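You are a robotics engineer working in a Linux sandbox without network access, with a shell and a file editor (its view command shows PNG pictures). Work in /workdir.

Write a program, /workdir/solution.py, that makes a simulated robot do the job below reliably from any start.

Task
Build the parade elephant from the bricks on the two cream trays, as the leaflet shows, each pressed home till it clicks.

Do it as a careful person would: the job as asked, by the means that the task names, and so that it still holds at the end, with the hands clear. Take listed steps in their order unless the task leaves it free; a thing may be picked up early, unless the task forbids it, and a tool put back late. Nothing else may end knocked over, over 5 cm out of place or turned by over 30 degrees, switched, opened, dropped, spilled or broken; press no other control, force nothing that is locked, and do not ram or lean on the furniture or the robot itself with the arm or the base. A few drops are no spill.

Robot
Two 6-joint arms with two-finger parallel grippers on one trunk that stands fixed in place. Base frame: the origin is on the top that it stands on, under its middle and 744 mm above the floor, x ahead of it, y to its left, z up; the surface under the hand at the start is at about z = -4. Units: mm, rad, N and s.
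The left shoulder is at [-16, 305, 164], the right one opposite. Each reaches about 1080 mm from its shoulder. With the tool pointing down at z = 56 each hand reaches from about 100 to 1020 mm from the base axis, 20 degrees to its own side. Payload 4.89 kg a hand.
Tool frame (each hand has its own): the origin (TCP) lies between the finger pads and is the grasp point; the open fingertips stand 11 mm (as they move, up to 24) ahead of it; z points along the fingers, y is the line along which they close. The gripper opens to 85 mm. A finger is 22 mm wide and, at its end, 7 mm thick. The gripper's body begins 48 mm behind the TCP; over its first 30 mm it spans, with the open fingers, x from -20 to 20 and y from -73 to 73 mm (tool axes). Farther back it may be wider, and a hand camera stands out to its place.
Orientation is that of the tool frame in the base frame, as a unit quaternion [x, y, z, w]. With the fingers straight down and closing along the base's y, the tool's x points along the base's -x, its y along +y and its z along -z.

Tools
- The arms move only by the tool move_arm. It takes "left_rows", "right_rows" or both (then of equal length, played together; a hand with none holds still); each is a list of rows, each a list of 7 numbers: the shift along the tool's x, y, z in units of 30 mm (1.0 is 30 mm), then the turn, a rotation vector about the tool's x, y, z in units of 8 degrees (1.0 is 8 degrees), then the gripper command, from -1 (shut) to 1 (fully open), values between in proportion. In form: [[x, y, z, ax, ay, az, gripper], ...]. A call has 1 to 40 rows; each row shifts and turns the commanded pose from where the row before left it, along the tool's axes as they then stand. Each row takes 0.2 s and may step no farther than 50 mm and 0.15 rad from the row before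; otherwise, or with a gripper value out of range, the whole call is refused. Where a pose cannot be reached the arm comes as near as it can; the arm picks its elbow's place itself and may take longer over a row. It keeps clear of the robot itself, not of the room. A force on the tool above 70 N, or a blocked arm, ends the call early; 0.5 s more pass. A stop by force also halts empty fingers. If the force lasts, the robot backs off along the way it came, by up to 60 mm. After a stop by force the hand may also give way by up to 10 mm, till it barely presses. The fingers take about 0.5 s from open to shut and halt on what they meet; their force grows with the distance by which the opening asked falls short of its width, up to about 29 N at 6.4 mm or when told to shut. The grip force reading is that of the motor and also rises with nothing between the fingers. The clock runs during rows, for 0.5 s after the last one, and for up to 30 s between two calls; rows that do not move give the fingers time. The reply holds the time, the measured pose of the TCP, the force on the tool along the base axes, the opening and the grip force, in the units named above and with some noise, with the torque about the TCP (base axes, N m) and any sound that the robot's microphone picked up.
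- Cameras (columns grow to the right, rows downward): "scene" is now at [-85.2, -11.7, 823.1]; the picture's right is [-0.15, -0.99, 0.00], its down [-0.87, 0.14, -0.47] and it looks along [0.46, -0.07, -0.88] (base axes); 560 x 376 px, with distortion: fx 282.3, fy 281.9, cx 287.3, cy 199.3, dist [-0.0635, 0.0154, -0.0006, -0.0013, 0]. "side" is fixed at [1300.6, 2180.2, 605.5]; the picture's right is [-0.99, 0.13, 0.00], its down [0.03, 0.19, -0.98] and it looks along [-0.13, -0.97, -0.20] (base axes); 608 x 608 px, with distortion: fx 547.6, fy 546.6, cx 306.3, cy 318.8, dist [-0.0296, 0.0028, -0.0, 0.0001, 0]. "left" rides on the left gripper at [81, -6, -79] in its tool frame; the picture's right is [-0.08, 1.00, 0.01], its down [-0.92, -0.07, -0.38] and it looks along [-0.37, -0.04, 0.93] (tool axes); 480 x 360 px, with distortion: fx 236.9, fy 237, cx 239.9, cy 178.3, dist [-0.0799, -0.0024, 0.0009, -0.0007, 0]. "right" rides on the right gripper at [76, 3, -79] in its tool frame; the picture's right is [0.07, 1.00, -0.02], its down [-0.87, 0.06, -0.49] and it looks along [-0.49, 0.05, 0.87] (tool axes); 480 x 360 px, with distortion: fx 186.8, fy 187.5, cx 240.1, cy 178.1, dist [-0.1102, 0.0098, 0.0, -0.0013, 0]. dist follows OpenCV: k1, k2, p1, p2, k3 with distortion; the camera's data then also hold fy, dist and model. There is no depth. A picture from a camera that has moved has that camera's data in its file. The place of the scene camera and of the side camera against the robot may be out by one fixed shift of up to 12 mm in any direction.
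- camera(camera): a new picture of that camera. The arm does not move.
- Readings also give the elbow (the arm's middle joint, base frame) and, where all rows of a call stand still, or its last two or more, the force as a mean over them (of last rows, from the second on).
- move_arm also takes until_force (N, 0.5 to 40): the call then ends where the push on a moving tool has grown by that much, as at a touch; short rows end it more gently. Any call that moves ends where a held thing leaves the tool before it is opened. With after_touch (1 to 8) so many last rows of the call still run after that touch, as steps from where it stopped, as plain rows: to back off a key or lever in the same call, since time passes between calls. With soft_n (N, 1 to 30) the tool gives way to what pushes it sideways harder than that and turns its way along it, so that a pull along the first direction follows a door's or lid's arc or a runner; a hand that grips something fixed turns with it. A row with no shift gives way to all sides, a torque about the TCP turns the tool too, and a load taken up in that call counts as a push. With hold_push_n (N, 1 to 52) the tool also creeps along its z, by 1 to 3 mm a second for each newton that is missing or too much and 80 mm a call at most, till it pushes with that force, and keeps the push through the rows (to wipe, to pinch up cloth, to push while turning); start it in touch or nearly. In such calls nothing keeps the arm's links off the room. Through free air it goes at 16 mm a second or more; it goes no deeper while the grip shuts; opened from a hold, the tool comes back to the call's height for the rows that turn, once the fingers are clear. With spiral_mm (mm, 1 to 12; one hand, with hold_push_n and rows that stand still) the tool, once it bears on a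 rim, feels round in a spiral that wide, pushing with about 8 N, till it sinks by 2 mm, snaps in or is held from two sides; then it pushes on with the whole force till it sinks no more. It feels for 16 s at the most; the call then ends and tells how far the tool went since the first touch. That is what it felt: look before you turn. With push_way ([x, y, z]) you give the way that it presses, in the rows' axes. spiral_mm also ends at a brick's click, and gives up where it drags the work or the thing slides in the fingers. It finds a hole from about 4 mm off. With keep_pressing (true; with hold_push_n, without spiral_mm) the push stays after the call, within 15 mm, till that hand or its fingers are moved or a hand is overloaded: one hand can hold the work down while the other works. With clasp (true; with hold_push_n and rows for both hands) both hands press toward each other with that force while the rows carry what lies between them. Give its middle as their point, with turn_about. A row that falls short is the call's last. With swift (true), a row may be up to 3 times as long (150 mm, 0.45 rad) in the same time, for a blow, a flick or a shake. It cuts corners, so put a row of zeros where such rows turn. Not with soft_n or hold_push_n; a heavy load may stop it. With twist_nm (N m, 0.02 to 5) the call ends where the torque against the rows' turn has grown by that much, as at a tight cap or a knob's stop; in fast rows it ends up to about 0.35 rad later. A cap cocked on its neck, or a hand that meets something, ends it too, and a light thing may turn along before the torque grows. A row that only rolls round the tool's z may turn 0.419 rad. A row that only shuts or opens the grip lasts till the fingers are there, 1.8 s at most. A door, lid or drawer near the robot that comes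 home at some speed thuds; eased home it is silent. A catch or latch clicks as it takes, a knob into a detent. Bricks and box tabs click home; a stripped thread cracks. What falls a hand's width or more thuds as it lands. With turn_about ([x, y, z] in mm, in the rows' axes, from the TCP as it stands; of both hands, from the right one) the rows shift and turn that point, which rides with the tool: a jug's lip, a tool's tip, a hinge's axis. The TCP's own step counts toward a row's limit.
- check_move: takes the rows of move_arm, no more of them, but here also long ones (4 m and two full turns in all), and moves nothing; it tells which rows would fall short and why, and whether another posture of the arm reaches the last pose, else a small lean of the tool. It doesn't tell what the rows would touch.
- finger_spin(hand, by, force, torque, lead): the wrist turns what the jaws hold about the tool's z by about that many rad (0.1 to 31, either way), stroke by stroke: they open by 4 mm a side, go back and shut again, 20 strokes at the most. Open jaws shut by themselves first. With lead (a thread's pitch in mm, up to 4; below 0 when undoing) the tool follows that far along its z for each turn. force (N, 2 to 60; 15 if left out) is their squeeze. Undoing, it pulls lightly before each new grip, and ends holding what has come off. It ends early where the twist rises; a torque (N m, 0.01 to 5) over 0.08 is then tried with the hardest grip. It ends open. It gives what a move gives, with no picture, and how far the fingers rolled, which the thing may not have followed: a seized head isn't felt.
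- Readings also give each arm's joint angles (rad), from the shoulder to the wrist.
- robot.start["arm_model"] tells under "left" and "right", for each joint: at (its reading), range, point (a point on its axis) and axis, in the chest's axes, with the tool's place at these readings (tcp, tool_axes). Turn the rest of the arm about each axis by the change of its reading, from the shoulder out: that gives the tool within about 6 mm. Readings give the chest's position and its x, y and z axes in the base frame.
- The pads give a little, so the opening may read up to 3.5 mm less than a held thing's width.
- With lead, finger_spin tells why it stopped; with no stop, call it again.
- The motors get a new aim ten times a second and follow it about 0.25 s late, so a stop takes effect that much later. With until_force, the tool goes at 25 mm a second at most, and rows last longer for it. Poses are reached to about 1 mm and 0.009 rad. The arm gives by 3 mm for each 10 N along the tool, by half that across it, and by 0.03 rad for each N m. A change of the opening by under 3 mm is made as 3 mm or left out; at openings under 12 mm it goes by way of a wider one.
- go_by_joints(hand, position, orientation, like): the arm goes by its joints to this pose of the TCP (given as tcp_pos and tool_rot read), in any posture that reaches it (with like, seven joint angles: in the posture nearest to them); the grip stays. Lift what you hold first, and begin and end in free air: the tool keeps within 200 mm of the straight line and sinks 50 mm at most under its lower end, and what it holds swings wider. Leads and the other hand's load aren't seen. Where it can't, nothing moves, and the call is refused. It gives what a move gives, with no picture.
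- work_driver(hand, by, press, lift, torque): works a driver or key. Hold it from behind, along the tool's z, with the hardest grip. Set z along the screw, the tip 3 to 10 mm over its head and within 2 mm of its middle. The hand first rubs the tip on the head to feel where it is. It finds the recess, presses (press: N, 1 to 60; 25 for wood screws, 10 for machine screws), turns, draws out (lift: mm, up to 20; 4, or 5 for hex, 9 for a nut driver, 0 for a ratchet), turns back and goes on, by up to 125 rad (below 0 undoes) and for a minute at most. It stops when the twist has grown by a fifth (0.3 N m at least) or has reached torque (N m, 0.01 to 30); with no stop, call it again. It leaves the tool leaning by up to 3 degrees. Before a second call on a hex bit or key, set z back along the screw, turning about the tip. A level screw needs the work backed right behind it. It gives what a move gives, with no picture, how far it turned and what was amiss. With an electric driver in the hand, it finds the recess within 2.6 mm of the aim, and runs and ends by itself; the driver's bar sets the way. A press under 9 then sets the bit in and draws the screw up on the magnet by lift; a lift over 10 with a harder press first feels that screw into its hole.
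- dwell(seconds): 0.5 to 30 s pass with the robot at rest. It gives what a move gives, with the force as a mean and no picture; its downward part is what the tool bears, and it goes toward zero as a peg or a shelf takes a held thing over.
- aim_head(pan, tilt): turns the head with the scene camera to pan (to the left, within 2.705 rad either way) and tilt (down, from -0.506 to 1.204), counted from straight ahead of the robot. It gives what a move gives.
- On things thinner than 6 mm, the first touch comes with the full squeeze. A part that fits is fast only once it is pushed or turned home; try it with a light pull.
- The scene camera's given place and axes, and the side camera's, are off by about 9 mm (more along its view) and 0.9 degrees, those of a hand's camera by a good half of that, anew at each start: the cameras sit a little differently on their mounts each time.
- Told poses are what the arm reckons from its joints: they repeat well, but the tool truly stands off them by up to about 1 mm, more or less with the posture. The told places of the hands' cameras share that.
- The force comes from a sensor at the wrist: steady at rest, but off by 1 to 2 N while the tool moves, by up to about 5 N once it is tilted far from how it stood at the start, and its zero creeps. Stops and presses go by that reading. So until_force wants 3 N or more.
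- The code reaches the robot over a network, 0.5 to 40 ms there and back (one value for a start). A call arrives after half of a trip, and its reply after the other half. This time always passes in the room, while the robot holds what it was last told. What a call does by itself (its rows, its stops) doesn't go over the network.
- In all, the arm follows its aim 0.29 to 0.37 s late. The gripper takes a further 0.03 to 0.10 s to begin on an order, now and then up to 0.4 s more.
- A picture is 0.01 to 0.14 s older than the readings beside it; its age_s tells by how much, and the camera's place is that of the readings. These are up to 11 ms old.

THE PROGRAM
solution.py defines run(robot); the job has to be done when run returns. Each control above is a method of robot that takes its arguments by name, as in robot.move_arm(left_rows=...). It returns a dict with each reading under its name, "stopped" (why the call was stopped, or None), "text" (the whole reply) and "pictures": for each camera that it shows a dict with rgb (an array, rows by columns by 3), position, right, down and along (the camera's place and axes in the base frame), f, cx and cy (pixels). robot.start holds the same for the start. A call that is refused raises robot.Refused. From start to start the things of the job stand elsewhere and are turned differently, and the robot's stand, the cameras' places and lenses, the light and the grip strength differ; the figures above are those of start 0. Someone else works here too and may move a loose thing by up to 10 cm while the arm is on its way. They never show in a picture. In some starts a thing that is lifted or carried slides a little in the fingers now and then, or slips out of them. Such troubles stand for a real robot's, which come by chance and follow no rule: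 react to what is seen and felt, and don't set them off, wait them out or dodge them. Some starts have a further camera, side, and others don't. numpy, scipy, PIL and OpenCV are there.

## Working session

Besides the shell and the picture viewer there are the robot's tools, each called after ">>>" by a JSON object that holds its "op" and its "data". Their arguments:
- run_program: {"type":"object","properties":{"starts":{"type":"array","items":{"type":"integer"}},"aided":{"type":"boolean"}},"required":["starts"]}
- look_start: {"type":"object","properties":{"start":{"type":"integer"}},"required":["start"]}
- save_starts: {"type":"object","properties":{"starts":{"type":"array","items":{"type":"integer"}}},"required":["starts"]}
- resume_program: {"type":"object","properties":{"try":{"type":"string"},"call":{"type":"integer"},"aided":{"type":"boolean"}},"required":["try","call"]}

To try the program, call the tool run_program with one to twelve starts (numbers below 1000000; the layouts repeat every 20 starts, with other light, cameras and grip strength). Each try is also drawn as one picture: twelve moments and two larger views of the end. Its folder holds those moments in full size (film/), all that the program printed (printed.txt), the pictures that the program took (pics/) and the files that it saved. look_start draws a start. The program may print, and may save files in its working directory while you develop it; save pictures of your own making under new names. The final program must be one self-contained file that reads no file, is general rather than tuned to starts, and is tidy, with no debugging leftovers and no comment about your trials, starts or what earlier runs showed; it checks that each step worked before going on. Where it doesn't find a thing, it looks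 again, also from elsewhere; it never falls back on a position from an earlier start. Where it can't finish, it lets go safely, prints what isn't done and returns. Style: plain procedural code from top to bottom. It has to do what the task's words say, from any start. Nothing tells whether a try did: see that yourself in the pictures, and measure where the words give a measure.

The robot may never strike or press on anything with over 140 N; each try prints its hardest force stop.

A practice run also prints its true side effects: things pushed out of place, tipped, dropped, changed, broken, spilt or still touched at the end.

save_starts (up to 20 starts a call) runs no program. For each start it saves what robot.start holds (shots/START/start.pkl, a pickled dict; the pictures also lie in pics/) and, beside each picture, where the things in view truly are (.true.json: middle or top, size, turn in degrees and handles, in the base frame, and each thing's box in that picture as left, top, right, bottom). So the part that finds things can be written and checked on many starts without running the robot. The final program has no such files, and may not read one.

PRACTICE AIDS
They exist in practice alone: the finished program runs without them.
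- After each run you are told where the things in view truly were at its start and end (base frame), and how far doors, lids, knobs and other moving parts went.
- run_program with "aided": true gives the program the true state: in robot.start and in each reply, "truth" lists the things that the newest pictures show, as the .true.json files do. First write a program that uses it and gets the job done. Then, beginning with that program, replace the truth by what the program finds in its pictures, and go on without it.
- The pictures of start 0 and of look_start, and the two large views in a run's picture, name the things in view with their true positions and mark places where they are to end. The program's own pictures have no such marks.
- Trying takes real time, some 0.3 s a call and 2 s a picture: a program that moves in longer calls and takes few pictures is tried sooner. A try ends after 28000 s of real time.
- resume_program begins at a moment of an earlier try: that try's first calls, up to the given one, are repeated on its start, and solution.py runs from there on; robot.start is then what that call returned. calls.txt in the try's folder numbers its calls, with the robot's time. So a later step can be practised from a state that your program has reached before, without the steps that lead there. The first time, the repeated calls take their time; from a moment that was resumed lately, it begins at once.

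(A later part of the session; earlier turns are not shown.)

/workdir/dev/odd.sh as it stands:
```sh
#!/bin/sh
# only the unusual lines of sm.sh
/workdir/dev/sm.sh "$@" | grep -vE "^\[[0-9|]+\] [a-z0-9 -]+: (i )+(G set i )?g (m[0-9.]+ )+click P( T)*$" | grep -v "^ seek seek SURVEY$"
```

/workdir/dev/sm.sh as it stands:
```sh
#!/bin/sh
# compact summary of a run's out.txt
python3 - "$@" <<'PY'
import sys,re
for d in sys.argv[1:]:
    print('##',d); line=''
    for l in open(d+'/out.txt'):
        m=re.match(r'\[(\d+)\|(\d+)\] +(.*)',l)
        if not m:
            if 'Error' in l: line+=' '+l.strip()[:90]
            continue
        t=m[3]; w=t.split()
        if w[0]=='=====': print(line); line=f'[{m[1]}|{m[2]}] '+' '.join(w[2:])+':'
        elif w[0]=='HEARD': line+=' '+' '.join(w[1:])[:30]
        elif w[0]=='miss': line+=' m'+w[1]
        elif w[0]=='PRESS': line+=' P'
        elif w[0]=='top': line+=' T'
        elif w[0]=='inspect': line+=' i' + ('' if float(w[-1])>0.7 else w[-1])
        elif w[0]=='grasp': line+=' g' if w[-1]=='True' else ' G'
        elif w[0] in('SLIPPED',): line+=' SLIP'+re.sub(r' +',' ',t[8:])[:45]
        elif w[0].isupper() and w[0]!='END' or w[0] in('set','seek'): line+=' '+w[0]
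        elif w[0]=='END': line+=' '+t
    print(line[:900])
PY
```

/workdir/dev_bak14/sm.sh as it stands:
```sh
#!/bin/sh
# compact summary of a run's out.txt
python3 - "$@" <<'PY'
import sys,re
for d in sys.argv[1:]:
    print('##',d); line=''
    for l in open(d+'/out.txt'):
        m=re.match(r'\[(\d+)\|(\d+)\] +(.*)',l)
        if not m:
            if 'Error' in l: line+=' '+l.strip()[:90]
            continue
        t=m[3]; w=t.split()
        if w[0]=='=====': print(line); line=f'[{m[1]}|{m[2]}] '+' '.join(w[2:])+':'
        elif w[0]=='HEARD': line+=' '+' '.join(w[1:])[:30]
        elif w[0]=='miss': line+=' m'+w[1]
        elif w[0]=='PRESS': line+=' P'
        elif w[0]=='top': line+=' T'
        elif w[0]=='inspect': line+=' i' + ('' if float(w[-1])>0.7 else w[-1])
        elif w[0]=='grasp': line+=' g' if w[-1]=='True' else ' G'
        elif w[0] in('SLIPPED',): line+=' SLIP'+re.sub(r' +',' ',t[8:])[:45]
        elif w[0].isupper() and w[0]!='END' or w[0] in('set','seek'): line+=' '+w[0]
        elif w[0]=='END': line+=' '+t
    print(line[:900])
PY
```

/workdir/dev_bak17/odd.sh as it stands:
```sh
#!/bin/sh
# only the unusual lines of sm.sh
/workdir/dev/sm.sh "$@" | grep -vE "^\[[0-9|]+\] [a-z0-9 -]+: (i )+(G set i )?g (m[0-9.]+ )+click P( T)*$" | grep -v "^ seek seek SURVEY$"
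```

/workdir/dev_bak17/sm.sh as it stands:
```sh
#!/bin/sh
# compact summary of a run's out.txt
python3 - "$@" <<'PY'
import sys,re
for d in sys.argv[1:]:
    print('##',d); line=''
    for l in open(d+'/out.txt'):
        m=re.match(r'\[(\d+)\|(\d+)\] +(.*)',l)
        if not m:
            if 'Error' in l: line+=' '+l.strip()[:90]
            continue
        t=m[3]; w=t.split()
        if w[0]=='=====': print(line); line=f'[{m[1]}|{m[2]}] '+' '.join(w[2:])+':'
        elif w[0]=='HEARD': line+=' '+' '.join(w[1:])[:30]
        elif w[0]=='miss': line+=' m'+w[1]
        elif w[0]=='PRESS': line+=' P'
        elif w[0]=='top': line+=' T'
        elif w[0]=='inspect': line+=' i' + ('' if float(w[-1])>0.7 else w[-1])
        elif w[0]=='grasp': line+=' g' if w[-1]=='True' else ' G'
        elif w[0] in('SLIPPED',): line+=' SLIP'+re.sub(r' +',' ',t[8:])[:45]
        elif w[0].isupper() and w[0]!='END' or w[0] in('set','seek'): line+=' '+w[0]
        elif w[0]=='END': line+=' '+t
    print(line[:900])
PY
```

>>> {"op": "run_program", "data": {"starts": [21,23,35,26,29,32], "aided": true}}

```text
start 21: the program ran to its end; ended at 2527 s after 1506 calls; force stops 0; side effects: none; picture: runs/027_start21/film.png
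truly, at the start (base frame, mm): green base plate middle [320.0, -35.0, -1.0], turned 154.0 degrees; grey two-by-two brick middle [332.0, -389.0, 9.0], turned -147.0 degrees; grey two-by-two brick middle [331.0, 129.0, 9.0], turned 13.0 degrees; grey two-by-two brick middle [347.0, 300.0, 9.0], turned 146.0 degrees; grey two-by-two brick middle [231.0, 267.0, 9.0], turned -19.0 degrees; grey two-by-two brick middle [357.0, -288.0, 9.0], turned -158.0 degrees; grey two-by-two brick middle [297.0, -304.0, 9.0], turned -37.0 degrees; grey two-by-six brick middle [479.0, -218.0, 9.0], turned 21.0 degrees; grey two-by-two brick middle [151.0, 198.0, 5.0], turned 54.0 degrees; red two-by-four brick middle [484.0, -367.0, 9.0], turned 152.0 degrees; grey two-by-two sloped brick middle [279.0, 321.0, 9.0], turned -75.0 degrees; grey two-by-four brick middle [412.0, 197.0, 9.0], turned -118.0 degrees; pink two-by-two sloped brick middle [321.0, 212.0, 9.0], turned 98.0 degrees; pink two-by-two sloped brick middle [414.0, 336.0, 9.0], turned 82.0 degrees; grey two-by-two sloped brick middle [403.0, -371.0, 9.0], turned -130.0 degrees; yellow two-by-two brick middle [487.0, -310.0, 9.0], turned -123.0 degrees
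truly, at the end (base frame, mm): 
Stopped: no grey 2x6 could be taken.  Not done: grey 2x6 (step 4), red 2x4 (step 5), grey 2x4 (step 6), grey slope (step 6), pink slope (step 7), pink slope (step 7), yellow 2x2 (step 8), grey slope (step 8), orange plate (step 9), red plate (step 9).

start 23: the program ran to its end; ended at 1249 s after 1112 calls; force stops 0; side effects: none; picture: runs/027_start23/film.png
truly, at the start (base frame, mm): green base plate middle [383.0, -132.0, -3.0], turned 178.0 degrees; grey two-by-two brick middle [356.0, 217.0, 8.0], turned 58.0 degrees; grey two-by-two brick middle [479.0, 47.0, 8.0], turned -25.0 degrees; grey two-by-two brick middle [280.0, -375.0, 8.0], turned -70.0 degrees; grey two-by-two brick middle [374.0, 288.0, 8.0], turned -10.0 degrees; grey two-by-two brick middle [331.0, -408.0, 8.0], turned -77.0 degrees; grey two-by-two brick middle [380.0, 93.0, 8.0], turned 141.0 degrees; grey two-by-six brick middle [364.0, -283.0, 8.0], turned 84.0 degrees; grey two-by-two brick middle [199.0, 113.0, 4.0], turned -110.0 degrees; red two-by-four brick middle [396.0, -405.0, 8.0], turned -156.0 degrees; grey two-by-two sloped brick middle [241.0, -434.0, 8.0], turned -40.0 degrees; grey two-by-four brick middle [487.0, 232.0, 8.0], turned -84.0 degrees; pink two-by-two sloped brick middle [514.0, 139.0, 8.0], turned 175.0 degrees; pink two-by-two sloped brick middle [335.0, -465.0, 8.0], turned -103.0 degrees; grey two-by-two sloped brick middle [428.0, -261.0, 8.0], turned -114.0 degrees; yellow two-by-two brick middle [331.0, 121.0, 8.0], turned 133.0 degrees
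truly, at the end (base frame, mm): green base plate middle [390.0, -133.0, -3.0], turned 178.0 degrees; grey two-by-two brick middle [342.0, -131.0, 10.0], turned 88.0 degrees; grey two-by-two brick middle [342.0, -131.0, 30.0], turned -2.0 degrees; grey two-by-two brick middle [255.0, -397.0, 8.0], turned -48.0 degrees; grey two-by-two brick middle [406.0, -134.0, 10.0], turned -2.0 degrees; grey two-by-two brick middle [454.0, -135.0, 10.0], turned -92.0 degrees; grey two-by-two brick middle [454.0, -135.0, 29.0], turned 178.0 degrees; grey two-by-six brick middle [252.0, -356.0, 8.0], turned -25.0 degrees; grey two-by-two brick middle [406.0, -134.0, 29.0], turned -92.0 degrees; red two-by-four brick middle [296.0, -426.0, 12.0], turned -53.0 degrees; grey two-by-two sloped brick middle [241.0, -434.0, 8.0], turned -40.0 degrees; grey two-by-four brick middle [488.0, 232.0, 8.0], turned -84.0 degrees; pink two-by-two sloped brick middle [418.0, 253.0, 8.0], turned -166.0 degrees; pink two-by-two sloped brick middle [328.0, -475.0, 8.0], turned -97.0 degrees; grey two-by-two sloped brick middle [429.0, -261.0, 8.0], turned -114.0 degrees; yellow two-by-two brick middle [338.0, 294.0, 12.0], turned 27.0 degrees
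Stopped: no grey 2x2 could be taken.  Not done: grey 2x2 (step 4), grey 2x6 (step 4), red 2x4 (step 5), grey 2x4 (step 6), grey slope (step 6), pink slope (step 7), pink slope (step 7), yellow 2x2 (step 8), grey slope (step 8), orange plate (step 9), red plate (step 9).

start 35: the program ran to its end; ended at 2718 s after 1628 calls; force stops 0; side effects: none; picture: runs/027_start35/film.png
truly, at the start (base frame, mm): green base plate middle [386.0, -71.0, 4.0], turned -46.0 degrees; grey two-by-two brick middle [291.0, -350.0, 15.0], turned 0.0 degrees; grey two-by-two brick middle [456.0, 103.0, 15.0], turned 44.0 degrees; grey two-by-two brick middle [286.0, -244.0, 15.0], turned 74.0 degrees; grey two-by-two brick middle [449.0, 271.0, 15.0], turned -114.0 degrees; grey two-by-two brick middle [347.0, 308.0, 15.0], turned 104.0 degrees; grey two-by-two brick middle [465.0, -422.0, 15.0], turned -8.0 degrees; grey two-by-six brick middle [469.0, -287.0, 15.0], turned 147.0 degrees; grey two-by-two brick middle [155.0, 121.0, 11.0], turned -113.0 degrees; red two-by-four brick middle [362.0, -417.0, 15.0], turned -154.0 degrees; grey two-by-two sloped brick middle [394.0, 131.0, 15.0], turned -117.0 degrees; grey two-by-four brick middle [363.0, 238.0, 15.0], turned 13.0 degrees; pink two-by-two sloped brick middle [280.0, -297.0, 15.0], turned 0.0 degrees; pink two-by-two sloped brick middle [275.0, 200.0, 15.0], turned -11.0 degrees; grey two-by-two sloped brick middle [251.0, 267.0, 15.0], turned -13.0 degrees; yellow two-by-two brick middle [299.0, -440.0, 15.0], turned -95.0 degrees
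truly, at the end (base frame, mm): green base plate middle [386.0, -73.0, 4.0], turned -46.0 degrees; grey two-by-two brick middle [420.0, -108.0, 17.0], turned 44.0 degrees; grey two-by-two brick middle [420.0, -108.0, 36.0], turned -136.0 degrees; grey two-by-two brick middle [375.0, -62.0, 17.0], turned -46.0 degrees; grey two-by-two brick middle [375.0, -62.0, 36.0], turned -136.0 degrees; grey two-by-two brick middle [342.0, -27.0, 36.0], turned 44.0 degrees; grey two-by-two brick middle [342.0, -27.0, 17.0], turned -46.0 degrees; grey two-by-six brick middle [398.0, -85.0, 55.0], turned 134.0 degrees; grey two-by-two brick middle [342.0, -27.0, 55.0], turned -136.0 degrees; red two-by-four brick middle [396.0, -86.0, 79.0], turned -135.0 degrees; grey two-by-two sloped brick middle [394.0, 131.0, 15.0], turned -117.0 degrees; grey two-by-four brick middle [363.0, 238.0, 15.0], turned 13.0 degrees; pink two-by-two sloped brick middle [395.0, -221.0, 19.0], turned 163.0 degrees; pink two-by-two sloped brick middle [275.0, 200.0, 15.0], turned -11.0 degrees; grey two-by-two sloped brick middle [252.0, 267.0, 15.0], turned -13.0 degrees; yellow two-by-two brick middle [298.0, -441.0, 15.0], turned -95.0 degrees
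Stopped: no red 2x4 could be taken.  Not done: red 2x4 (step 5), grey 2x4 (step 6), grey slope (step 6), pink slope (step 7), pink slope (step 7), yellow 2x2 (step 8), grey slope (step 8), orange plate (step 9), red plate (step 9).

start 26: the program ran to its end; ended at 2243 s after 4618 calls; force stops 0; side effects: none; picture: runs/027_start26/film.png
truly, at the start (base frame, mm): green base plate middle [283.0, -33.0, 5.0], turned 172.0 degrees; grey two-by-two brick middle [166.0, 135.0, 16.0], turned 79.0 degrees; grey two-by-two brick middle [186.0, 301.0, 16.0], turned -150.0 degrees; grey two-by-two brick middle [247.0, 200.0, 16.0], turned -79.0 degrees; grey two-by-two brick middle [313.0, 204.0, 16.0], turned 130.0 degrees; grey two-by-two brick middle [407.0, -388.0, 16.0], turned 21.0 degrees; grey two-by-two brick middle [228.0, -378.0, 16.0], turned -77.0 degrees; grey two-by-six brick middle [363.0, -237.0, 16.0], turned 152.0 degrees; grey two-by-two brick middle [79.0, 250.0, 12.0], turned 162.0 degrees; red two-by-four brick middle [218.0, -265.0, 16.0], turned 11.0 degrees; grey two-by-two sloped brick middle [265.0, 290.0, 16.0], turned -2.0 degrees; grey two-by-four brick middle [359.0, 327.0, 16.0], turned -161.0 degrees; pink two-by-two sloped brick middle [216.0, -330.0, 16.0], turned -106.0 degrees; pink two-by-two sloped brick middle [408.0, -312.0, 16.0], turned 127.0 degrees; grey two-by-two sloped brick middle [321.0, -396.0, 16.0], turned 86.0 degrees; yellow two-by-two brick middle [191.0, 246.0, 16.0], turned -71.0 degrees
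truly, at the end (base frame, mm): green base plate middle [284.0, -28.0, 5.0], turned 172.0 degrees; grey two-by-two brick middle [220.0, -19.0, 18.0], turned 82.0 degrees; grey two-by-two brick middle [268.0, -26.0, 18.0], turned 172.0 degrees; grey two-by-two brick middle [331.0, -35.0, 18.0], turned -98.0 degrees; grey two-by-two brick middle [268.0, -26.0, 37.0], turned 82.0 degrees; grey two-by-two brick middle [220.0, -19.0, 37.0], turned -8.0 degrees; grey two-by-two brick middle [331.0, -35.0, 37.0], turned -98.0 degrees; grey two-by-six brick middle [300.0, -31.0, 56.0], turned 172.0 degrees; grey two-by-two brick middle [221.0, -19.0, 56.0], turned 82.0 degrees; red two-by-four brick middle [300.0, -31.0, 76.0], turned 82.0 degrees; grey two-by-two sloped brick middle [226.0, 319.0, 10.0], turned 148.0 degrees; grey two-by-four brick middle [236.0, -21.0, 76.0], turned 172.0 degrees; pink two-by-two sloped brick middle [250.0, -40.0, 95.0], turned -98.0 degrees; pink two-by-two sloped brick middle [255.0, -8.0, 95.0], turned 82.0 degrees; grey two-by-two sloped brick middle [331.0, -35.0, 76.0], turned -8.0 degrees; yellow two-by-two brick middle [300.0, -31.0, 95.0], turned -8.0 degrees
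Stopped: no grey slope could be taken.  Not done: grey slope (step 8), orange plate (step 9), red plate (step 9).

start 29: the program ran to its end; ended at 3551 s after 1866 calls; force stops 0; side effects: none; picture: runs/027_start29/film.png
truly, at the start (base frame, mm): green base plate middle [257.0, -2.0, -1.0], turned 35.0 degrees; grey two-by-two brick middle [377.0, 359.0, 10.0], turned 28.0 degrees; grey two-by-two brick middle [444.0, -280.0, 10.0], turned -60.0 degrees; grey two-by-two brick middle [238.0, -170.0, 10.0], turned -81.0 degrees; grey two-by-two brick middle [290.0, 362.0, 10.0], turned 41.0 degrees; grey two-by-two brick middle [410.0, 175.0, 10.0], turned -72.0 degrees; grey two-by-two brick middle [321.0, 197.0, 10.0], turned 0.0 degrees; grey two-by-six brick middle [350.0, -379.0, 10.0], turned -168.0 degrees; grey two-by-two brick middle [132.0, 206.0, 6.0], turned -95.0 degrees; red two-by-four brick middle [443.0, 345.0, 10.0], turned 90.0 degrees; grey two-by-four brick middle [242.0, -254.0, 10.0], turned -66.0 degrees; pink two-by-two sloped brick middle [413.0, -180.0, 10.0], turned 128.0 degrees; pink two-by-two sloped brick middle [360.0, 253.0, 10.0], turned 166.0 degrees; grey two-by-two sloped brick middle [213.0, 276.0, 10.0], turned -3.0 degrees; yellow two-by-two brick middle [376.0, -253.0, 10.0], turned 19.0 degrees; orange two-by-four building plate middle [333.0, -171.0, 3.0], turned -177.0 degrees
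truly, at the end (base frame, mm): green base plate middle [382.0, 10.0, -1.0], turned 33.0 degrees; grey two-by-two brick middle [341.0, -16.0, 31.0], turned 33.0 degrees; grey two-by-two brick middle [341.0, -16.0, 12.0], turned -147.0 degrees; grey two-by-two brick middle [435.0, 45.0, 51.0], turned 33.0 degrees; grey two-by-two brick middle [435.0, 45.0, 31.0], turned 33.0 degrees; grey two-by-two brick middle [435.0, 45.0, 12.0], turned -57.0 degrees; grey two-by-two brick middle [395.0, 19.0, 31.0], turned 33.0 degrees; grey two-by-six brick middle [336.0, -403.0, 16.0], turned -138.0 degrees; grey two-by-two brick middle [395.0, 19.0, 12.0], turned -57.0 degrees; red two-by-four brick middle [443.0, 345.0, 10.0], turned 90.0 degrees; grey two-by-two sloped brick middle [372.0, -220.0, 4.0], turned -100.0 degrees; grey two-by-four brick middle [242.0, -254.0, 10.0], turned -66.0 degrees; pink two-by-two sloped brick middle [413.0, -180.0, 10.0], turned 128.0 degrees; pink two-by-two sloped brick middle [335.0, 362.0, 4.0], turned 54.0 degrees; grey two-by-two sloped brick middle [213.0, 276.0, 10.0], turned -3.0 degrees; yellow two-by-two brick middle [310.0, -195.0, 14.0], turned 83.0 degrees
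Stopped: no grey 2x6 could be taken.  Not done: grey 2x6 (step 4), red 2x4 (step 5), grey 2x4 (step 6), grey slope (step 6), pink slope (step 7), pink slope (step 7), yellow 2x2 (step 8), grey slope (step 8), orange plate (step 9), red plate (step 9).

start 32: the program ran to its end; ended at 1718 s after 1217 calls; force stops 0; side effects: none; picture: runs/027_start32/film.png
truly, at the start (base frame, mm): green base plate middle [320.0, 84.0, 1.0], turned -81.0 degrees; grey two-by-two brick middle [305.0, 229.0, 11.0], turned 10.0 degrees; grey two-by-two brick middle [411.0, 369.0, 11.0], turned -96.0 degrees; grey two-by-two brick middle [271.0, -88.0, 11.0], turned 33.0 degrees; grey two-by-two brick middle [297.0, -166.0, 11.0], turned -177.0 degrees; grey two-by-two brick middle [389.0, -235.0, 11.0], turned -86.0 degrees; grey two-by-two brick middle [413.0, 262.0, 11.0], turned 81.0 degrees; grey two-by-six brick middle [420.0, -81.0, 11.0], turned 56.0 degrees; grey two-by-two brick middle [283.0, 416.0, 11.0], turned -124.0 degrees; red two-by-four brick middle [470.0, 422.0, 11.0], turned 80.0 degrees; grey two-by-two sloped brick middle [260.0, 369.0, 11.0], turned -4.0 degrees; grey two-by-four brick middle [479.0, -113.0, 11.0], turned 14.0 degrees; pink two-by-two sloped brick middle [480.0, 253.0, 11.0], turned -85.0 degrees; pink two-by-two sloped brick middle [479.0, -178.0, 11.0], turned 114.0 degrees; grey two-by-two sloped brick middle [338.0, -267.0, 11.0], turned -56.0 degrees; yellow two-by-two brick middle [381.0, 216.0, 11.0], turned -130.0 degrees
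truly, at the end (base frame, mm): green base plate middle [321.0, 86.0, 1.0], turned -81.0 degrees; grey two-by-two brick middle [319.0, 102.0, 14.0], turned 9.0 degrees; grey two-by-two brick middle [329.0, 39.0, 14.0], turned 99.0 degrees; grey two-by-two brick middle [311.0, 150.0, 33.0], turned 99.0 degrees; grey two-by-two brick middle [319.0, 102.0, 33.0], turned -81.0 degrees; grey two-by-two brick middle [329.0, 39.0, 33.0], turned 9.0 degrees; grey two-by-two brick middle [298.0, 263.0, 11.0], turned 124.0 degrees; grey two-by-six brick middle [323.0, -61.0, 16.0], turned -24.0 degrees; grey two-by-two brick middle [311.0, 150.0, 14.0], turned 99.0 degrees; red two-by-four brick middle [393.0, 415.0, 15.0], turned 36.0 degrees; grey two-by-two sloped brick middle [260.0, 369.0, 11.0], turned -4.0 degrees; grey two-by-four brick middle [479.0, -113.0, 11.0], turned 14.0 degrees; pink two-by-two sloped brick middle [361.0, 314.0, 15.0], turned 163.0 degrees; pink two-by-two sloped brick middle [479.0, -178.0, 11.0], turned 114.0 degrees; grey two-by-two sloped brick middle [338.0, -267.0, 11.0], turned -56.0 degrees; yellow two-by-two brick middle [381.0, 216.0, 11.0], turned -130.0 degrees
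Stopped: no grey 2x2 could be taken.  Not done: grey 2x2 (step 4), grey 2x6 (step 4), red 2x4 (step 5), grey 2x4 (step 6), grey slope (step 6), pink slope (step 7), pink slope (step 7), yellow 2x2 (step 8), grey slope (step 8), orange plate (step 9), red plate (step 9).
```

```bash
cd /workdir; dev/odd.sh runs/027_*
```

```text
## runs/027_start21
 seek seek SURVEY i g thud DROPPED i g thud DROPPED i g DROPPED i g thud DROPPED i g DROPPED SURVEY
[59|268] grey 2x2 -3 0 1: i g m0.61 P m0.94 m1.12 m1.15 click P
[83|463] grey 2x6 -1 0 2: i0.38 FALLEN i0.45 SURVEY i0.30 FALLEN i0.30 SURVEY i0.32 FALLEN i0.27 SURVEY i0.32 FALLEN i0.39 SURVEY i0.27 FALLEN i0.24 SURVEY i0.21 FALLEN i0.20 SURVEY i0.38 FALLEN i0.41 SURVEY i0.49 FALLEN i0.44 SURVEY SURVEY i0.30 FALLEN i0.29 SURVEY i0.23 FALLEN i0.21 SURVEY i0.31 FALLEN i0.27 SURVEY i0.22 FALLEN i0.23 SURVEY i0.25 FALLEN i0.27 BY SURVEY i0.19 FALLEN i0.20 SURVEY i0.34 FALLEN i0.39 SURVEY i0.23 FALLEN i0.20 SURVEY i0.26 FALLEN i0.27 SURVEY i0.37 FALLEN i0.41 SURVEY i0.14 FALLEN i0.19 SURVEY SURVEY i0.13 FALLEN i0.30 SURVEY i0.12 FALLEN i0.17 SURVEY i0.31 FALLEN i0.28 SURVEY i0.27 FALLEN i0.25 SURVEY END time 2527.50 cpu 1174.29
## runs/027_start23
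 seek seek SURVEY i g DROPPED i g thud DROPPED i g thud DROPPED i g thud DROPPED i G NOT i G NOT i FALLEN i G NOT G NOT i FALLEN i G NOT i FALLEN i G NOT i FALLEN i G NOT i FALLEN i G NOT i G set i g thud DROPPED i g thud DROPPED SURVEY
[66|451] grey 2x2 -3 0 0: i g NOT i g m0.45 click P
[72|481] grey 2x2 1 0 0: i0.67 FALLEN i g m0.12 click P
[98|625] grey 2x2 4 0 2: i i FALLEN i i FALLEN i i FALLEN i i FALLEN i i FALLEN i i FALLEN i i FALLEN i i FALLEN i i FALLEN i i FALLEN i i FALLEN i i FALLEN i i FALLEN i i FALLEN i i FALLEN i i FALLEN i i FALLEN i i FALLEN i i FALLEN i END time 1248.70 cpu 467.75
## runs/027_start26
 seek seek SURVEY i g thud DROPPED i g thud DROPPED i g NOT i0.35 FALLEN i0.26 SURVEY i i i g DROPPED i g thud DROPPED i g DROPPED i G set i g thud DROPPED i G set i g DROPPED SURVEY
[86|475] grey 2x2 1 0 1: i0.40 FALLEN i0.53 SURVEY i0.41 FALLEN i0.45 SURVEY i g m0.11 click P
[118|609] grey 2x2 4 0 2: i0.27 FALLEN i0.45 SURVEY i0.66 FALLEN i0.61 SURVEY i0.63 FALLEN i0.60 i0.29 FALLEN i0.44 SURVEY i G set i g m0.18 P m0.42 click P
[164|801] grey 2x6 -1 0 2: i0.57 FALLEN i g m0.78 P click P
[179|908] grey slope -3 0 3: i0.42 FALLEN i0.53 SURVEY i0.55 SURVEY i0.39 FALLEN i0.48 SURVEY i g m0.38 click P
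[228|1130] yellow 2x2 -1 0 4: i0.66 FALLEN i g m0.38 P m0.66 P m0.41 click P
[237|1167] grey slope 4 0 4: i0.41 FALLEN i0.51 SURVEY i0.42 FALLEN i0.43 SURVEY i0.33 FALLEN i0.46 SURVEY i i i FALLEN i STOPPED i FALLEN i i FALLEN i i FALLEN i i FALLEN i STOPPED i FALLEN i i FALLEN i i FALLEN i i FALLEN i STOPPED i FALLEN i i FALLEN i i FALLEN i i FALLEN i G STOPPED STOPPED i FALLEN i i FALLEN i i FALLEN i END time 2242.70 cpu 504.76
## runs/027_start29
 seek seek SURVEY i g thud DROPPED i g DROPPED i i i i i i G set i g thud DROPPED i g DROPPED i g NOT i g NOT i FALLEN i g NOT i FALLEN i g DROPPED i g DROPPED SURVEY
[59|267] grey 2x2 -3 0 0: i0.35 FALLEN i0.40 SURVEY i g m0.47 click P
[75|331] grey 2x2 1 0 0: i0.59 FALLEN i0.58 SURVEY i0.56 FALLEN i0.63 G set i i G set i g m0.72 P P P P m0.19 P m1.45 m1.18 m1.42 m1.26 P m0.71 P m0.75 P m0.58 P m2.31 m2.32 m2.44 m2.46 m2.23 P m1.33 m1.63 m1.40 m1.39 P m1.80 m1.61 m1.88 m2.15 m1.67 P m2.17 m1.93 m2.25 m2.37 m2.27 P m1.21 m1.45 m1.35 m1.29 P m1.36 m1.41 m1.38 m1.35 P m0.37 P click T
[146|571] grey 2x2 4 0 0: i g m0.46 P m0.18 P m0.77 P m1.26 m1.37 m1.33 m1.51 m1.18 P m0.40 P m1.13 m1.14 m1.04 P m2.61 m2.74 m2.40 m2.65 m2.45 P m1.84 m1.99 m1.79 m1.91 m1.96 P m1.84 m1.75 m1.64 m2.07 m1.99 P m1.25 m1.55 m1.29 m1.44 m1.25 P m0.92 m1.01 m1.15 P m1.71 m1.71 m1.70 m1.67 m1.75 P m0.11 P T click T
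[222|862] grey 2x6 -1 0 2: i0.40 FALLEN i0.40 SURVEY i0.38 FALLEN i0.40 SURVEY i0.36 FALLEN i0.47 SURVEY i0.25 FALLEN i0.26 SURVEY i0.30 FALLEN i0.43 SURVEY i0.22 FALLEN i0.19 SURVEY i0.29 FALLEN i0.28 SURVEY i0.39 FALLEN i0.40 SURVEY i0.36 FALLEN i0.47 SURVEY i0.26 FALLEN i0.22 SURVEY i0.25 FALLEN i0.24 SURVEY i0.17 FALLEN i0.23 SURVEY i0.19 FALLEN i0.25 SURVEY i0.31 FALLEN i0.44 SURVEY i0.22 FALLEN i0.18 SURVEY i0.35 FALLEN i0.37 SURVEY i0.23 FALLEN i0.20 SURVEY i0.15 FALLEN i0.16 SURVEY i0.23 FALLEN i0.20 SURVEY i0.06 FALLEN i0.18 SURVEY i0.30 FALLEN i0.32 SURVEY i0.24 FALLEN i0.25 SURVEY i0.27 FALLEN i0.46 SURVEY i0.28 FALLEN i0.31 SURVEY i0.30 FALLEN i0.27 SURVEY END time 3550.60 cpu 1679.06
## runs/027_start32
 seek seek SURVEY i g DROPPED i g DROPPED i g DROPPED i G set i g DROPPED i g DROPPED SURVEY
[68|373] grey 2x2 4 0 1: i0.45 FALLEN i0.49 SURVEY i0.45 FALLEN i0.48 SURVEY i i0.46 FALLEN i0.46 SURVEY i0.44 FALLEN i0.46 SURVEY i g m0.35 click P
[121|566] grey 2x2 4 0 2: i i0.35 SURVEY i0.47 FALLEN i0.48 SURVEY i i i0.58 FALLEN i0.57 SURVEY i0.40 FALLEN i0.43 SURVEY i0.48 FALLEN i0.54 SURVEY i i0.43 FALLEN i0.43 SURVEY i SURVEY i0.45 FALLEN i0.47 SURVEY i i i0.35 FALLEN i0.45 SURVEY SURVEY i i SURVEY i0.39 FALLEN i0.68 G NOT SURVEY i0.36 FALLEN i0.52 SURVEY i0.43 FALLEN i0.51 SURVEY i END time 1718.40 cpu 409.09
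## runs/027_start35
 seek seek SURVEY i g DROPPED i g DROPPED i g DROPPED i g DROPPED SURVEY
[45|199] grey 2x2 1 0 0: i g m0.67 P P P P SLIP[ 0.32 0.3 -3.48 0. -1.44 -0.04] 0.63 T T click T
[54|259] grey 2x2 -3 0 1: i g m0.05 P P P P SLIP[ -3.18 0.03 -3.32 -0.03 -23.13 0.14] 0.63 T T T T T i i g m0.49 click P
[68|358] grey 2x2 4 0 1: i g m0.79 P click P
[77|406] grey 2x6 -1 0 2: i0.25 FALLEN i G set i g P P P P SLIP[ 3.2 -0.09 -4.43 0.04 -0.35 0.2 ] 0.68 m0.47 click P
[85|459] red 2x4 -1 0 3: i0.20 FALLEN i G set i0.54 FALLEN i0.55 SURVEY i0.51 FALLEN i0.54 SURVEY i0.26 FALLEN i0.28 SURVEY i0.52 FALLEN i0.54 g m0.25 P P P P T T T T T i0.53 FALLEN i0.54 SURVEY i0.21 FALLEN i0.33 SURVEY i0.22 FALLEN i0.23 SURVEY i0.14 FALLEN i0.15 SURVEY i0.14 FALLEN i0.12 SURVEY i0.25 FALLEN i0.33 SURVEY i0.21 FALLEN i0.21 SURVEY i0.09 FALLEN i0.08 SURVEY i0.21 FALLEN i0.33 SURVEY i0.13 FALLEN i0.11 SURVEY i0.21 FALLEN i0.24 SURVEY i0.14 FALLEN i0.16 SURVEY i0.17 FALLEN i0.21 SURVEY i0.26 FALLEN i0.25 SURVEY i0.27 FALLEN i0.25 SURVEY i0.13 FALLEN i0.17 SURVEY SURVEY SURVEY SURVEY SURVEY SURVEY SURVEY SURVEY SURVEY SURVEY SURVEY END time 2717.80 cpu 887.72
```

```bash
cd /workdir; awk '/===== 2 grey 2x2 1 0 0/,/===== 3 grey 2x2 1 0 1/' runs/027_start29/out.txt | grep -v "slip \[" | cut -c1-130 | awk 'NR<60 || (NR>175 && NR<250)'
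```

```text
[75|331] ===== 2 grey 2x2 1 0 0
[76|334] inspect grey slope [ 307.09 -294.34  -64.08] 0.59
[76|334]   beside red plate [ 360.43 -288.88    0.08] 0.92
[77|337] FALLEN grey slope [ 308.59 -297.86    6.89] [-0.29  0.6  -0.75] 0.58
[77|337] inspect grey slope [ 311.17 -303.2    48.31] 0.58
[87|369] SURVEY [('grey 2x6', [338.0, -406.0]), ('grey 2x4', [242.0, -255.0]), ('orange plate', [333.0, -169.0]), ('red 2x4', [445
[88|374]   beside grey 2x4 [ 241.3  -254.71  114.5 ] 0.79
[88|374] inspect grey slope [ 308.64 -293.37  117.27] 0.56
[88|374]   beside red plate [ 360.24 -288.72   90.27] 0.93
[89|377] FALLEN grey slope [ 308.32 -297.81    6.89] [-0.28  0.6  -0.75] 0.63
[89|377] inspect grey slope [ 310.83 -303.18   48.04] 0.63
[89|378] grasp (270, 0, 6.5, 5, -25, np.float64(3.5)) False
[90|380]   pre [ 1.67 -0.36 -0.    0.    0.    1.69] 0.67
[90|383]   gripped 31.60 [-0.5   0.37  0.78  0.16 -0.01 -0.39]
[90|386] set down [ 369.46 -234.4    23.86 -103.51  -86.85  -53.88] -10.36 100.00
[90|387]    at [-0.51  0.66  0.24  0.11 -0.05 -0.07]
[91|394] inspect grey slope [213.45 276.17  -4.34] 0.73
[92|397] inspect grey 2x2 [133.13 206.52  -5.6 ] 0.77
[92|398] grasp (0, 0, 6.5, 5, 15, np.float64(28.4)) False
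[93|400]   pre [-0.86 -0.25 -0.    0.    0.    0.21] 0.68
[93|403]   gripped 31.60 [-0.28 -0.54  0.05 -0.09  0.08  0.17]
[93|406] set down [ 393.78  260.     25.2    -0.   -165.     -0.  ] -15.00 0.00
[93|407]    at [ 0.07 -0.1   0.02 -0.24  0.06  0.08]
[94|412] inspect grey 2x2 [388.8  260.18  -0.7 ] 0.81
[94|413] grasp (0, 0, 6.5, 5, 0, np.float64(23.1)) True
[95|415]   pre [ 0.28 -0.37 -0.   -0.   -0.   -0.31] 0.77
[95|418]   gripped 31.60 [ 0.    0.22 -0.24  0.    0.11 -0.13]
[96|422]   held [-0.22  0.08  0.   -0.01  0.03  0.29] 0.64
[96|422]   plate [ 2.82 -1.48 -0.02] 0.80
[96|426]   touch [-0.18  0.05  4.2 ] 0 [-0.1 -0.6  0.4]
[97|427]   plate [ 0.44 -0.19 -0.07] 0.72
[97|427]   miss 0.72 [-0.62  0.26  4.2 ] True
[97|428]   PRESS grey 2x2 (0.0, 0.0) [-0.27 -0.67  2.3 ] 0 [-0.4 -1.3  1.2]
[97|429]   PRESS grey 2x2 (0.0, 0.0) [-0.06 -0.2   2.3 ] 0 [-0.7 -1.4  0.8]
[97|430]   PRESS grey 2x2 (0.0, 0.0) [-0.08 -0.56  2.3 ] 0 [-0.6 -0.7  0.7]
[97|431]   PRESS grey 2x2 (0.0, 0.0) [-0.33 -0.19  2.4 ] 0 [-0.1 -0.2  1.2]
[98|432]   held [-0.65 -0.29 -0.01  0.    0.02  0.11] 0.66
[98|432]   plate [-0.56 -0.54 -0.06] 0.72
[98|432]   seen after [0.67 0.01 2.41]
[98|434]   touch [-0.12  0.25  2.41] 0 [-0.1 -0.2  0.1]
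[99|435]   held [ 0.17 -0.33  0.01 -0.01 -0.03  0.26] 0.65
[99|435]   plate [-0.77  0.15  0.02] 0.75
[99|435]   miss 0.19 [-0.15  0.05  3.18] True
[99|436]   PRESS grey 2x2 (0.0, 0.0) [ 0.02 -0.56  3.08] 0 [ 0.1 -0.2  0.8]
[100|437]   held [ 0.21 -0.37  0.01 -0.01 -0.03  0.24] 0.65
[100|437]   plate [ 0.08 -0.67 -0.02] 0.75
[100|437]   seen after [-0.1   0.07  3.08]
[100|439]   touch [ 0.63 -0.26  3.18] 0 [ 0.4 -0.3  1.1]
[101|440]   plate [1.   0.13 0.01] 0.72
[101|440]   miss 1.45 [-0.38 -0.4   3.2 ] True
[101|442]   touch [1.15 0.17 3.4 ] 0 [ 0.   0.  -0.4]
[102|443]   plate [ 1.3   0.43 -0.01] 0.73
[102|443]   miss 1.18 [-0.14 -0.26  3.4 ] True
[102|445]   touch [ 1.39 -0.66  3.5 ] 0 [-0.2 -0.1  0.5]
[103|446]   plate [ 1.74 -0.27 -0.  ] 0.73
[103|446]   miss 1.42 [-0.35 -0.38  3.5 ] True
[103|448]   touch [ 0.5  -0.47  3.5 ] 0 [ 0.4 -0.3  0.1]
[104|449]   plate [ 0.72 -0.17 -0.03] 0.70
[104|449]   miss 1.26 [-0.22 -0.29  3.5 ] True
[140|548]   miss 1.36 [-0.47  0.14  3.6 ] True
[140|550]   touch [-1.04 -1.14  3.5 ] 0 [0.1 0.2 0.7]
[141|551]   plate [-0.6  -1.32 -0.01] 0.73
[141|551]   miss 1.41 [-0.44  0.18  3.5 ] True
[141|553]   touch [-1.73 -1.36  3.6 ] 0 [0.4 0.2 0.4]
[142|554]   plate [-1.4  -1.42  0.02] 0.73
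[142|554]   miss 1.38 [-0.33  0.06  3.6 ] True
[142|556]   touch [-0.54 -1.1   3.6 ] 0 [-0.5 -0.2  0.7]
[143|557]   plate [-0.33 -1.01 -0.  ] 0.74
[143|557]   miss 1.35 [-0.21 -0.09  3.6 ] True
[143|558]   PRESS grey 2x2 (-1.2, -1.0) [-0.8  -0.41  3.6 ] 0 [-0.9 -0.6  1.5]
[144|559]   held [ 0.29  0.09  0.01 -0.01 -0.01  0.31] 0.66
[144|559]   plate [-0.42 -0.4  -0.  ] 0.73
[144|559]   seen after [-0.46  0.17  3.6 ]
[144|561]   touch [-0.26  0.28  3.5 ] 0 [ 0.9 -0.2  0.4]
[145|562]   plate [0.02 0.03 0.03] 0.74
[145|562]   miss 0.37 [-0.28  0.24  3.5 ] True
[145|563]   PRESS grey 2x2 (0.0, 0.0) [-0.2  -0.18  3.4 ] 0 [ 0.6 -0.7  0.7]
[146|564]   held [ 0.37 -0.03  0.01 -0.01 -0.02  0.3 ] 0.68
[146|564]   plate [-0.05 -0.43 -0.03] 0.72
[146|564]   seen after [-0.23  0.13  3.4 ]
[146|570] HEARD click
[146|570]   top [16.   0.  29.7] 20 [ 0.04 -0.24 -4.38  0.1  -0.33  0.23] 0.00 1
[146|571] ===== 2 grey 2x2 4 0 0
[147|574] inspect grey 2x2 [411.12 174.86  17.86] 0.86
[147|575] grasp (0, 0, 6.5, 5, 0, np.float64(13.9)) True
[148|577]   pre [ 0.42 -0.04 -0.    0.   -0.   -0.17] 0.83
[148|580]   gripped 31.60 [0.2  0.11 0.16 0.11 0.02 0.14]
[149|584]   held [ 0.24 -0.56 -0.    0.01  0.02  0.21] 0.66
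[149|584]   plate [-0.12 -0.2   0.16] 0.77
[149|588]   touch [-0.24 -0.72  3.4 ] 0 [0.4 0.3 0.2]
[150|589]   plate [-0.38 -0.33 -0.07] 0.65
[150|589]   miss 0.46 [ 0.14 -0.31  3.4 ] True
[150|590]   PRESS grey 2x2 (0.0, 0.0) [ 0.52 -0.25  2.9 ] 0 [0.2 0.1 0.9]
[151|591]   held [ 0.01 -0.25  0.01 -0.01  0.06  0.31] 0.72
[151|591]   plate [ 0.44 -0.14  0.17] 0.66
[151|591]   seen after [0.31 0.01 2.89]
[151|593]   touch [0.24 0.22 2.99] 0 [ 0.4 -0.2  0.3]
[152|594]   plate [0.06 0.18 0.04] 0.66
[152|594]   miss 0.18 [ 0.18 -0.01  3.2 ] True
[152|595]   PRESS grey 2x2 (0.0, 0.0) [ 0.34 -0.32  3.1 ] 0 [ 0.1 -0.1  1. ]
[153|596]   held [ 0.24 -0.25  0.01 -0.    0.02  0.25] 0.72
[153|596]   plate [-0.14 -0.35 -0.04] 0.63
[153|596]   seen after [0.25 0.07 3.1 ]
[153|598]   touch [0.45 0.18 2.8 ] 0 [ 0.3 -0.7  0.8]
[154|599]   plate [0.18 0.06 0.01] 0.64
[154|599]   miss 0.77 [0.26 0.11 3.2 ] True
[154|600]   PRESS grey 2x2 (1.0, 0.0) [ 0.29 -0.03  3.2 ] 0 [-0.2 -0.1  1.1]
[155|601]   held [ 0.29 -0.27  0.01 -0.    0.06  0.23] 0.72
[155|601]   plate [ 0.07 -0.13 -0.  ] 0.63
[155|601]   seen after [0.16 0.08 3.2 ]
[155|603]   touch [-0.47  0.39  3.5 ] 0 [-0.1 -0.5  0.5]
[156|604]   plate [-0.66  0.1   0.  ] 0.64
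[156|604]   miss 1.26 [0.19 0.29 3.5 ] True
[156|606]   touch [-0.79 -0.25  3.6 ] 0 [0.6 0.9 0.7]
[157|607]   plate [-1.11 -0.43  0.  ] 0.62
[157|607]   miss 1.37 [0.33 0.18 3.6 ] True
[157|609]   touch [-0.76  0.19  3.5 ] 0 [0.1 0.  0.6]
[158|610]   plate [-1.06  0.09  0.02] 0.66
[158|610]   miss 1.33 [0.3  0.08 3.5 ] True
[158|612]   touch [-1.13  0.46  3.5 ] 0 [-0.3  0.4  0.3]
[159|613]   plate [-1.58  0.2  -0.01] 0.66
[159|613]   miss 1.51 [0.45 0.28 3.5 ] True
[159|615]   touch [-0.69  0.08  3.5 ] 0 [0.6 0.1 0.1]
[160|616]   plate [-0.82  0.31  0.05] 0.64
[160|616]   miss 1.18 [ 0.13 -0.29  3.5 ] True
[160|617]   PRESS grey 2x2 (-1.0, -0.0) [ 0.1  -0.41  3.5 ] 0 [0.7 0.1 1.4]
[161|618]   held [ 0.56  0.17  0.01 -0.01  0.1   0.34] 0.70
[161|618]   plate [-0.   -0.06 -0.02] 0.64
[161|618]   seen after [-0.17  0.11  3.5 ]
[161|620]   touch [-0.03  0.4   3.4 ] 0 [-0.1  0.1  0.7]
[162|621]   plate [-0.06 -0.01 -0.  ] 0.64
[162|621]   miss 0.40 [0.03 0.41 3.4 ] True
[162|622]   PRESS grey 2x2 (0.0, 0.8) [-0.    0.29  3.4 ] 0 [0.2 0.5 1.7]
```

```bash
cd /workdir; awk '/===== 2 grey 2x2 -3 0 0/,/===== 3 grey 2x2 1 0 1/' runs/027_start35/out.txt | grep -v "slip \[" | cut -c1-130
```

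```text
[40|168] ===== 2 grey 2x2 -3 0 0
[41|173]   beside orange plate [ 289.57 -273.8   177.85] 0.51
[41|173]   beside red 2x4 [ 298.8  -413.53   90.61] 0.21
[41|173] inspect grey 2x2 [ 291.07 -349.8     0.47] 0.76
[41|178] grasp (270, 0, 10.5, 5, 0, np.float64(7.4)) True
[42|180]   pre [ 0.82 -0.95  0.    0.    0.    0.34] 0.74
[42|183]   gripped 31.50 [-0.3   0.63 -0.69 -0.24 -0.08 -0.18]
[43|187]   held [ 0.51  0.17 -0.    0.01  0.04 -0.26] 0.72
[43|187]   plate [ 0.46 -0.45  0.61] 0.77
[43|191]   touch [-0.03 -0.26  3.3 ] 0 [ 0.1 -0.5  0.8]
[44|192]   plate [ 0.75 -0.27  0.11] 0.78
[44|192]   miss 0.83 [-0.78  0.11  3.3 ] True
[44|194]   touch [-0.49 -0.45  3.5 ] 0 [ 0.6 -0.2  0.8]
[45|195]   plate [ 0.29 -0.81 -0.11] 0.77
[45|195]   miss 0.83 [-0.78  0.26  3.5 ] True
[45|196] HEARD click
[45|196]   PRESS grey 2x2 (0.0, 0.0) [-0.78  0.12 -6.8 ] 1 [ 0.1 -0.4  1.1]
[45|199] ===== 2 grey 2x2 1 0 0
[46|202]   beside orange plate [ 290.68 -279.47   -3.44] 0.51
[46|202] inspect grey 2x2 [ 285.4  -242.55   73.72] 0.72
[46|203] grasp (0, 0, 6.5, 5, 0, np.float64(2.9)) True
[47|205]   pre [-0.18 -0.09  0.    0.   -0.   -0.07] 0.75
[47|208]   gripped 31.50 [-0.07 -0.4   0.11 -0.09 -0.07  0.14]
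[48|212]   held [-0.15  0.34 -0.    0.01  0.02 -0.11] 0.73
[48|212]   plate [ 0.01 -0.48 -0.1 ] 0.76
[48|216]   touch [ 0.52 -0.27  4.5 ] 0 [ 0.3 -0.4  0.7]
[49|217]   plate [ 0.1   0.23 -0.04] 0.70
[49|217]   miss 0.67 [ 0.43 -0.49  4.5 ] True
[49|218]   PRESS grey 2x2 (0.0, 0.0) [-0.08 -0.94  1.5 ] 0 [ 0.3 -0.3  0.6]
[49|219]   PRESS grey 2x2 (0.0, 0.0) [-0.06 -0.99  1.4 ] 0 [ 0.1 -0.2  0.9]
[49|220]   PRESS grey 2x2 (0.0, 0.0) [-0.32 -0.49 -2.1 ] 0 [ 0.7 -0.6  1.1]
[49|221]   PRESS grey 2x2 (0.0, 0.0) [-0.3  -0.59 -2.1 ] 0 [ 0.8 -0.8  1.1]
[50|222]   held [-2.07  0.09 -0.02  0.    0.02 -0.11] 0.48
[50|222]   SLIPPED [ 0.32  0.3  -3.48  0.   -1.44 -0.04] 0.63
[50|222]   plate [ 0.5  -0.6   0.19] 0.71
[50|222]   seen after [-0.57  0.01  1.39]
[50|228]   top [16.   0.  29.7] 20 [-0.11  0.57  0.07 -0.04 -0.11 -0.27] 0.00 1
[50|232]   top [12.   0.  29.7] 26 [0.07 0.46 0.27 0.15 0.06 0.09] 0.00 1
[50|236] HEARD click
[50|236]   top [20.   0.  29.7] 32 [-0.01  0.39  0.67  0.15  0.06  0.09] 0.00 2
[50|237] ===== 2 grey 2x2 4 0 0
[51|240] inspect grey 2x2 [ 464.71 -422.35   -7.29] 0.83
[51|241] grasp (0, 0, 6.5, 5, 0, np.float64(12.4)) True
[52|243]   pre [ 0.26  0.09 -0.   -0.   -0.   -0.29] 0.82
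[52|246]   gripped 31.50 [-0.16  0.18  0.31  0.11 -0.01 -0.07]
[53|250]   held [-0.57  0.43 -0.01  0.   -0.04 -0.02] 0.70
[53|250]   plate [-1.34 -0.47  0.08] 0.68
[53|254]   touch [-0.11  0.24  3.71] 0 [ 0.3 -0.5  0.9]
[54|255]   plate [-0.38  0.1   0.3 ] 0.69
[54|255]   miss 0.47 [ 0.27 -0.19  3.71] True
[54|256] HEARD click
[54|256]   PRESS grey 2x2 (0.0, 0.0) [ 0.34 -0.83 -1.89] 1 [ 0.4 -0.4  1.4]
[54|259] ===== 3 grey 2x2 -3 0 1
[55|264] inspect grey 2x2 [456.11 102.73  43.51] 0.82
[55|264]   beside grey slope [ 393.79  130.85 -116.49] 0.83
[55|265] grasp (0, 0, 10.5, 5, 0, np.float64(2.7)) True
[56|267]   pre [ 0.51  0.37 -0.   -0.   -0.    0.35] 0.85
[56|270]   gripped 31.50 [ 1.01 -0.04 -0.09 -0.   -0.    0.08]
[57|274]   held [-0.49 -0.39 -0.01 -0.    0.11  0.24] 0.74
[57|274]   plate [ 1.26  1.27 -0.59] 0.78
[57|278]   touch [ 0.12 -0.04  4.62] 0 [-0.3 -0.2  0.9]
[58|279]   plate [ 0.13 -0.11 -0.02] 0.78
[58|279]   miss 0.05 [-0.01  0.05  4.62] True
[58|280]   PRESS grey 2x2 (0.0, 0.0) [-0.97  0.36 -2.37] 0 [ 0.2 -0.4  1. ]
[58|281]   PRESS grey 2x2 (0.0, 0.0) [-0.74 -0.15 -2.48] 0 [-0.2 -0.2  1.1]
[58|282]   PRESS grey 2x2 (0.0, 0.0) [-0.88 -0.15 -2.68] 0 [-0.1 -0.3  0.9]
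[58|283]   PRESS grey 2x2 (0.0, 0.0) [-0.71  0.41 -2.88] 0 [-0.2 -0.2  1.4]
[59|284]   held [-0.41 -0.26 -0.   -0.   -0.    0.05] 0.36
[59|284]   SLIPPED [ -3.18   0.03  -3.32  -0.03 -23.13   0.14] 0.63
[59|284]   plate [-0.61  0.35 -0.03] 0.76
[59|284]   seen after [-6.55 -0.4   1.25]
[59|290]   top [-48.    0.   48.9] 20 [ 0.03 -0.14 -3.93 -0.08  0.41  0.21] 0.00 0
[59|294]   top [-52.    0.   48.9] 26 [-0.21  0.06 -3.73  0.3   0.12  0.25] 0.00 0
[59|298]   top [-44.    0.   48.9] 32 [-0.92 -0.11 -3.83  0.02 -0.26 -0.26] 0.00 0
[59|302]   top [-48.    0.   48.9] 40 [-0.89 -0.2  -3.63 -0.3  -0.12 -0.  ] 0.00 0
[59|306]   top [-48.    0.   48.9] 40 [ 0.03 -0.14 -3.93  0.15  0.06  0.1 ] 0.00 0
[60|310] inspect grey 2x2 [ 419.83 -102.67   43.33] 0.80
[61|315] inspect grey 2x2 [ 419.81 -102.51   43.81] 0.75
[61|316] grasp (0, 0, 6.5, 5, 0, np.float64(8.0)) True
[62|318]   pre [ 0.04 -0.15  0.   -0.   -0.    1.07] 0.75
[62|321]   gripped 31.50 [-0.07  0.36  0.01  0.04 -0.11  0.23]
[63|325]   held [ 0.12  0.38 -0.01  0.02  0.01 -0.13] 0.69
[63|325]   plate [-2.31 -0.67  0.51] 0.74
[63|329]   touch [-0.08 -0.03  3.71] 0 [ 1.1 -0.5  0.7]
[64|330]   plate [ 0.1  -0.41  0.07] 0.73
[64|330]   miss 0.49 [-0.17  0.44  3.71] True
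[64|331] HEARD click
[64|331]   PRESS grey 2x2 (0.0, 0.0) [-0.44  0.21 -2.39] 1 [-0.1 -0.8  1.7]
[64|334] ===== 3 grey 2x2 1 0 1
```

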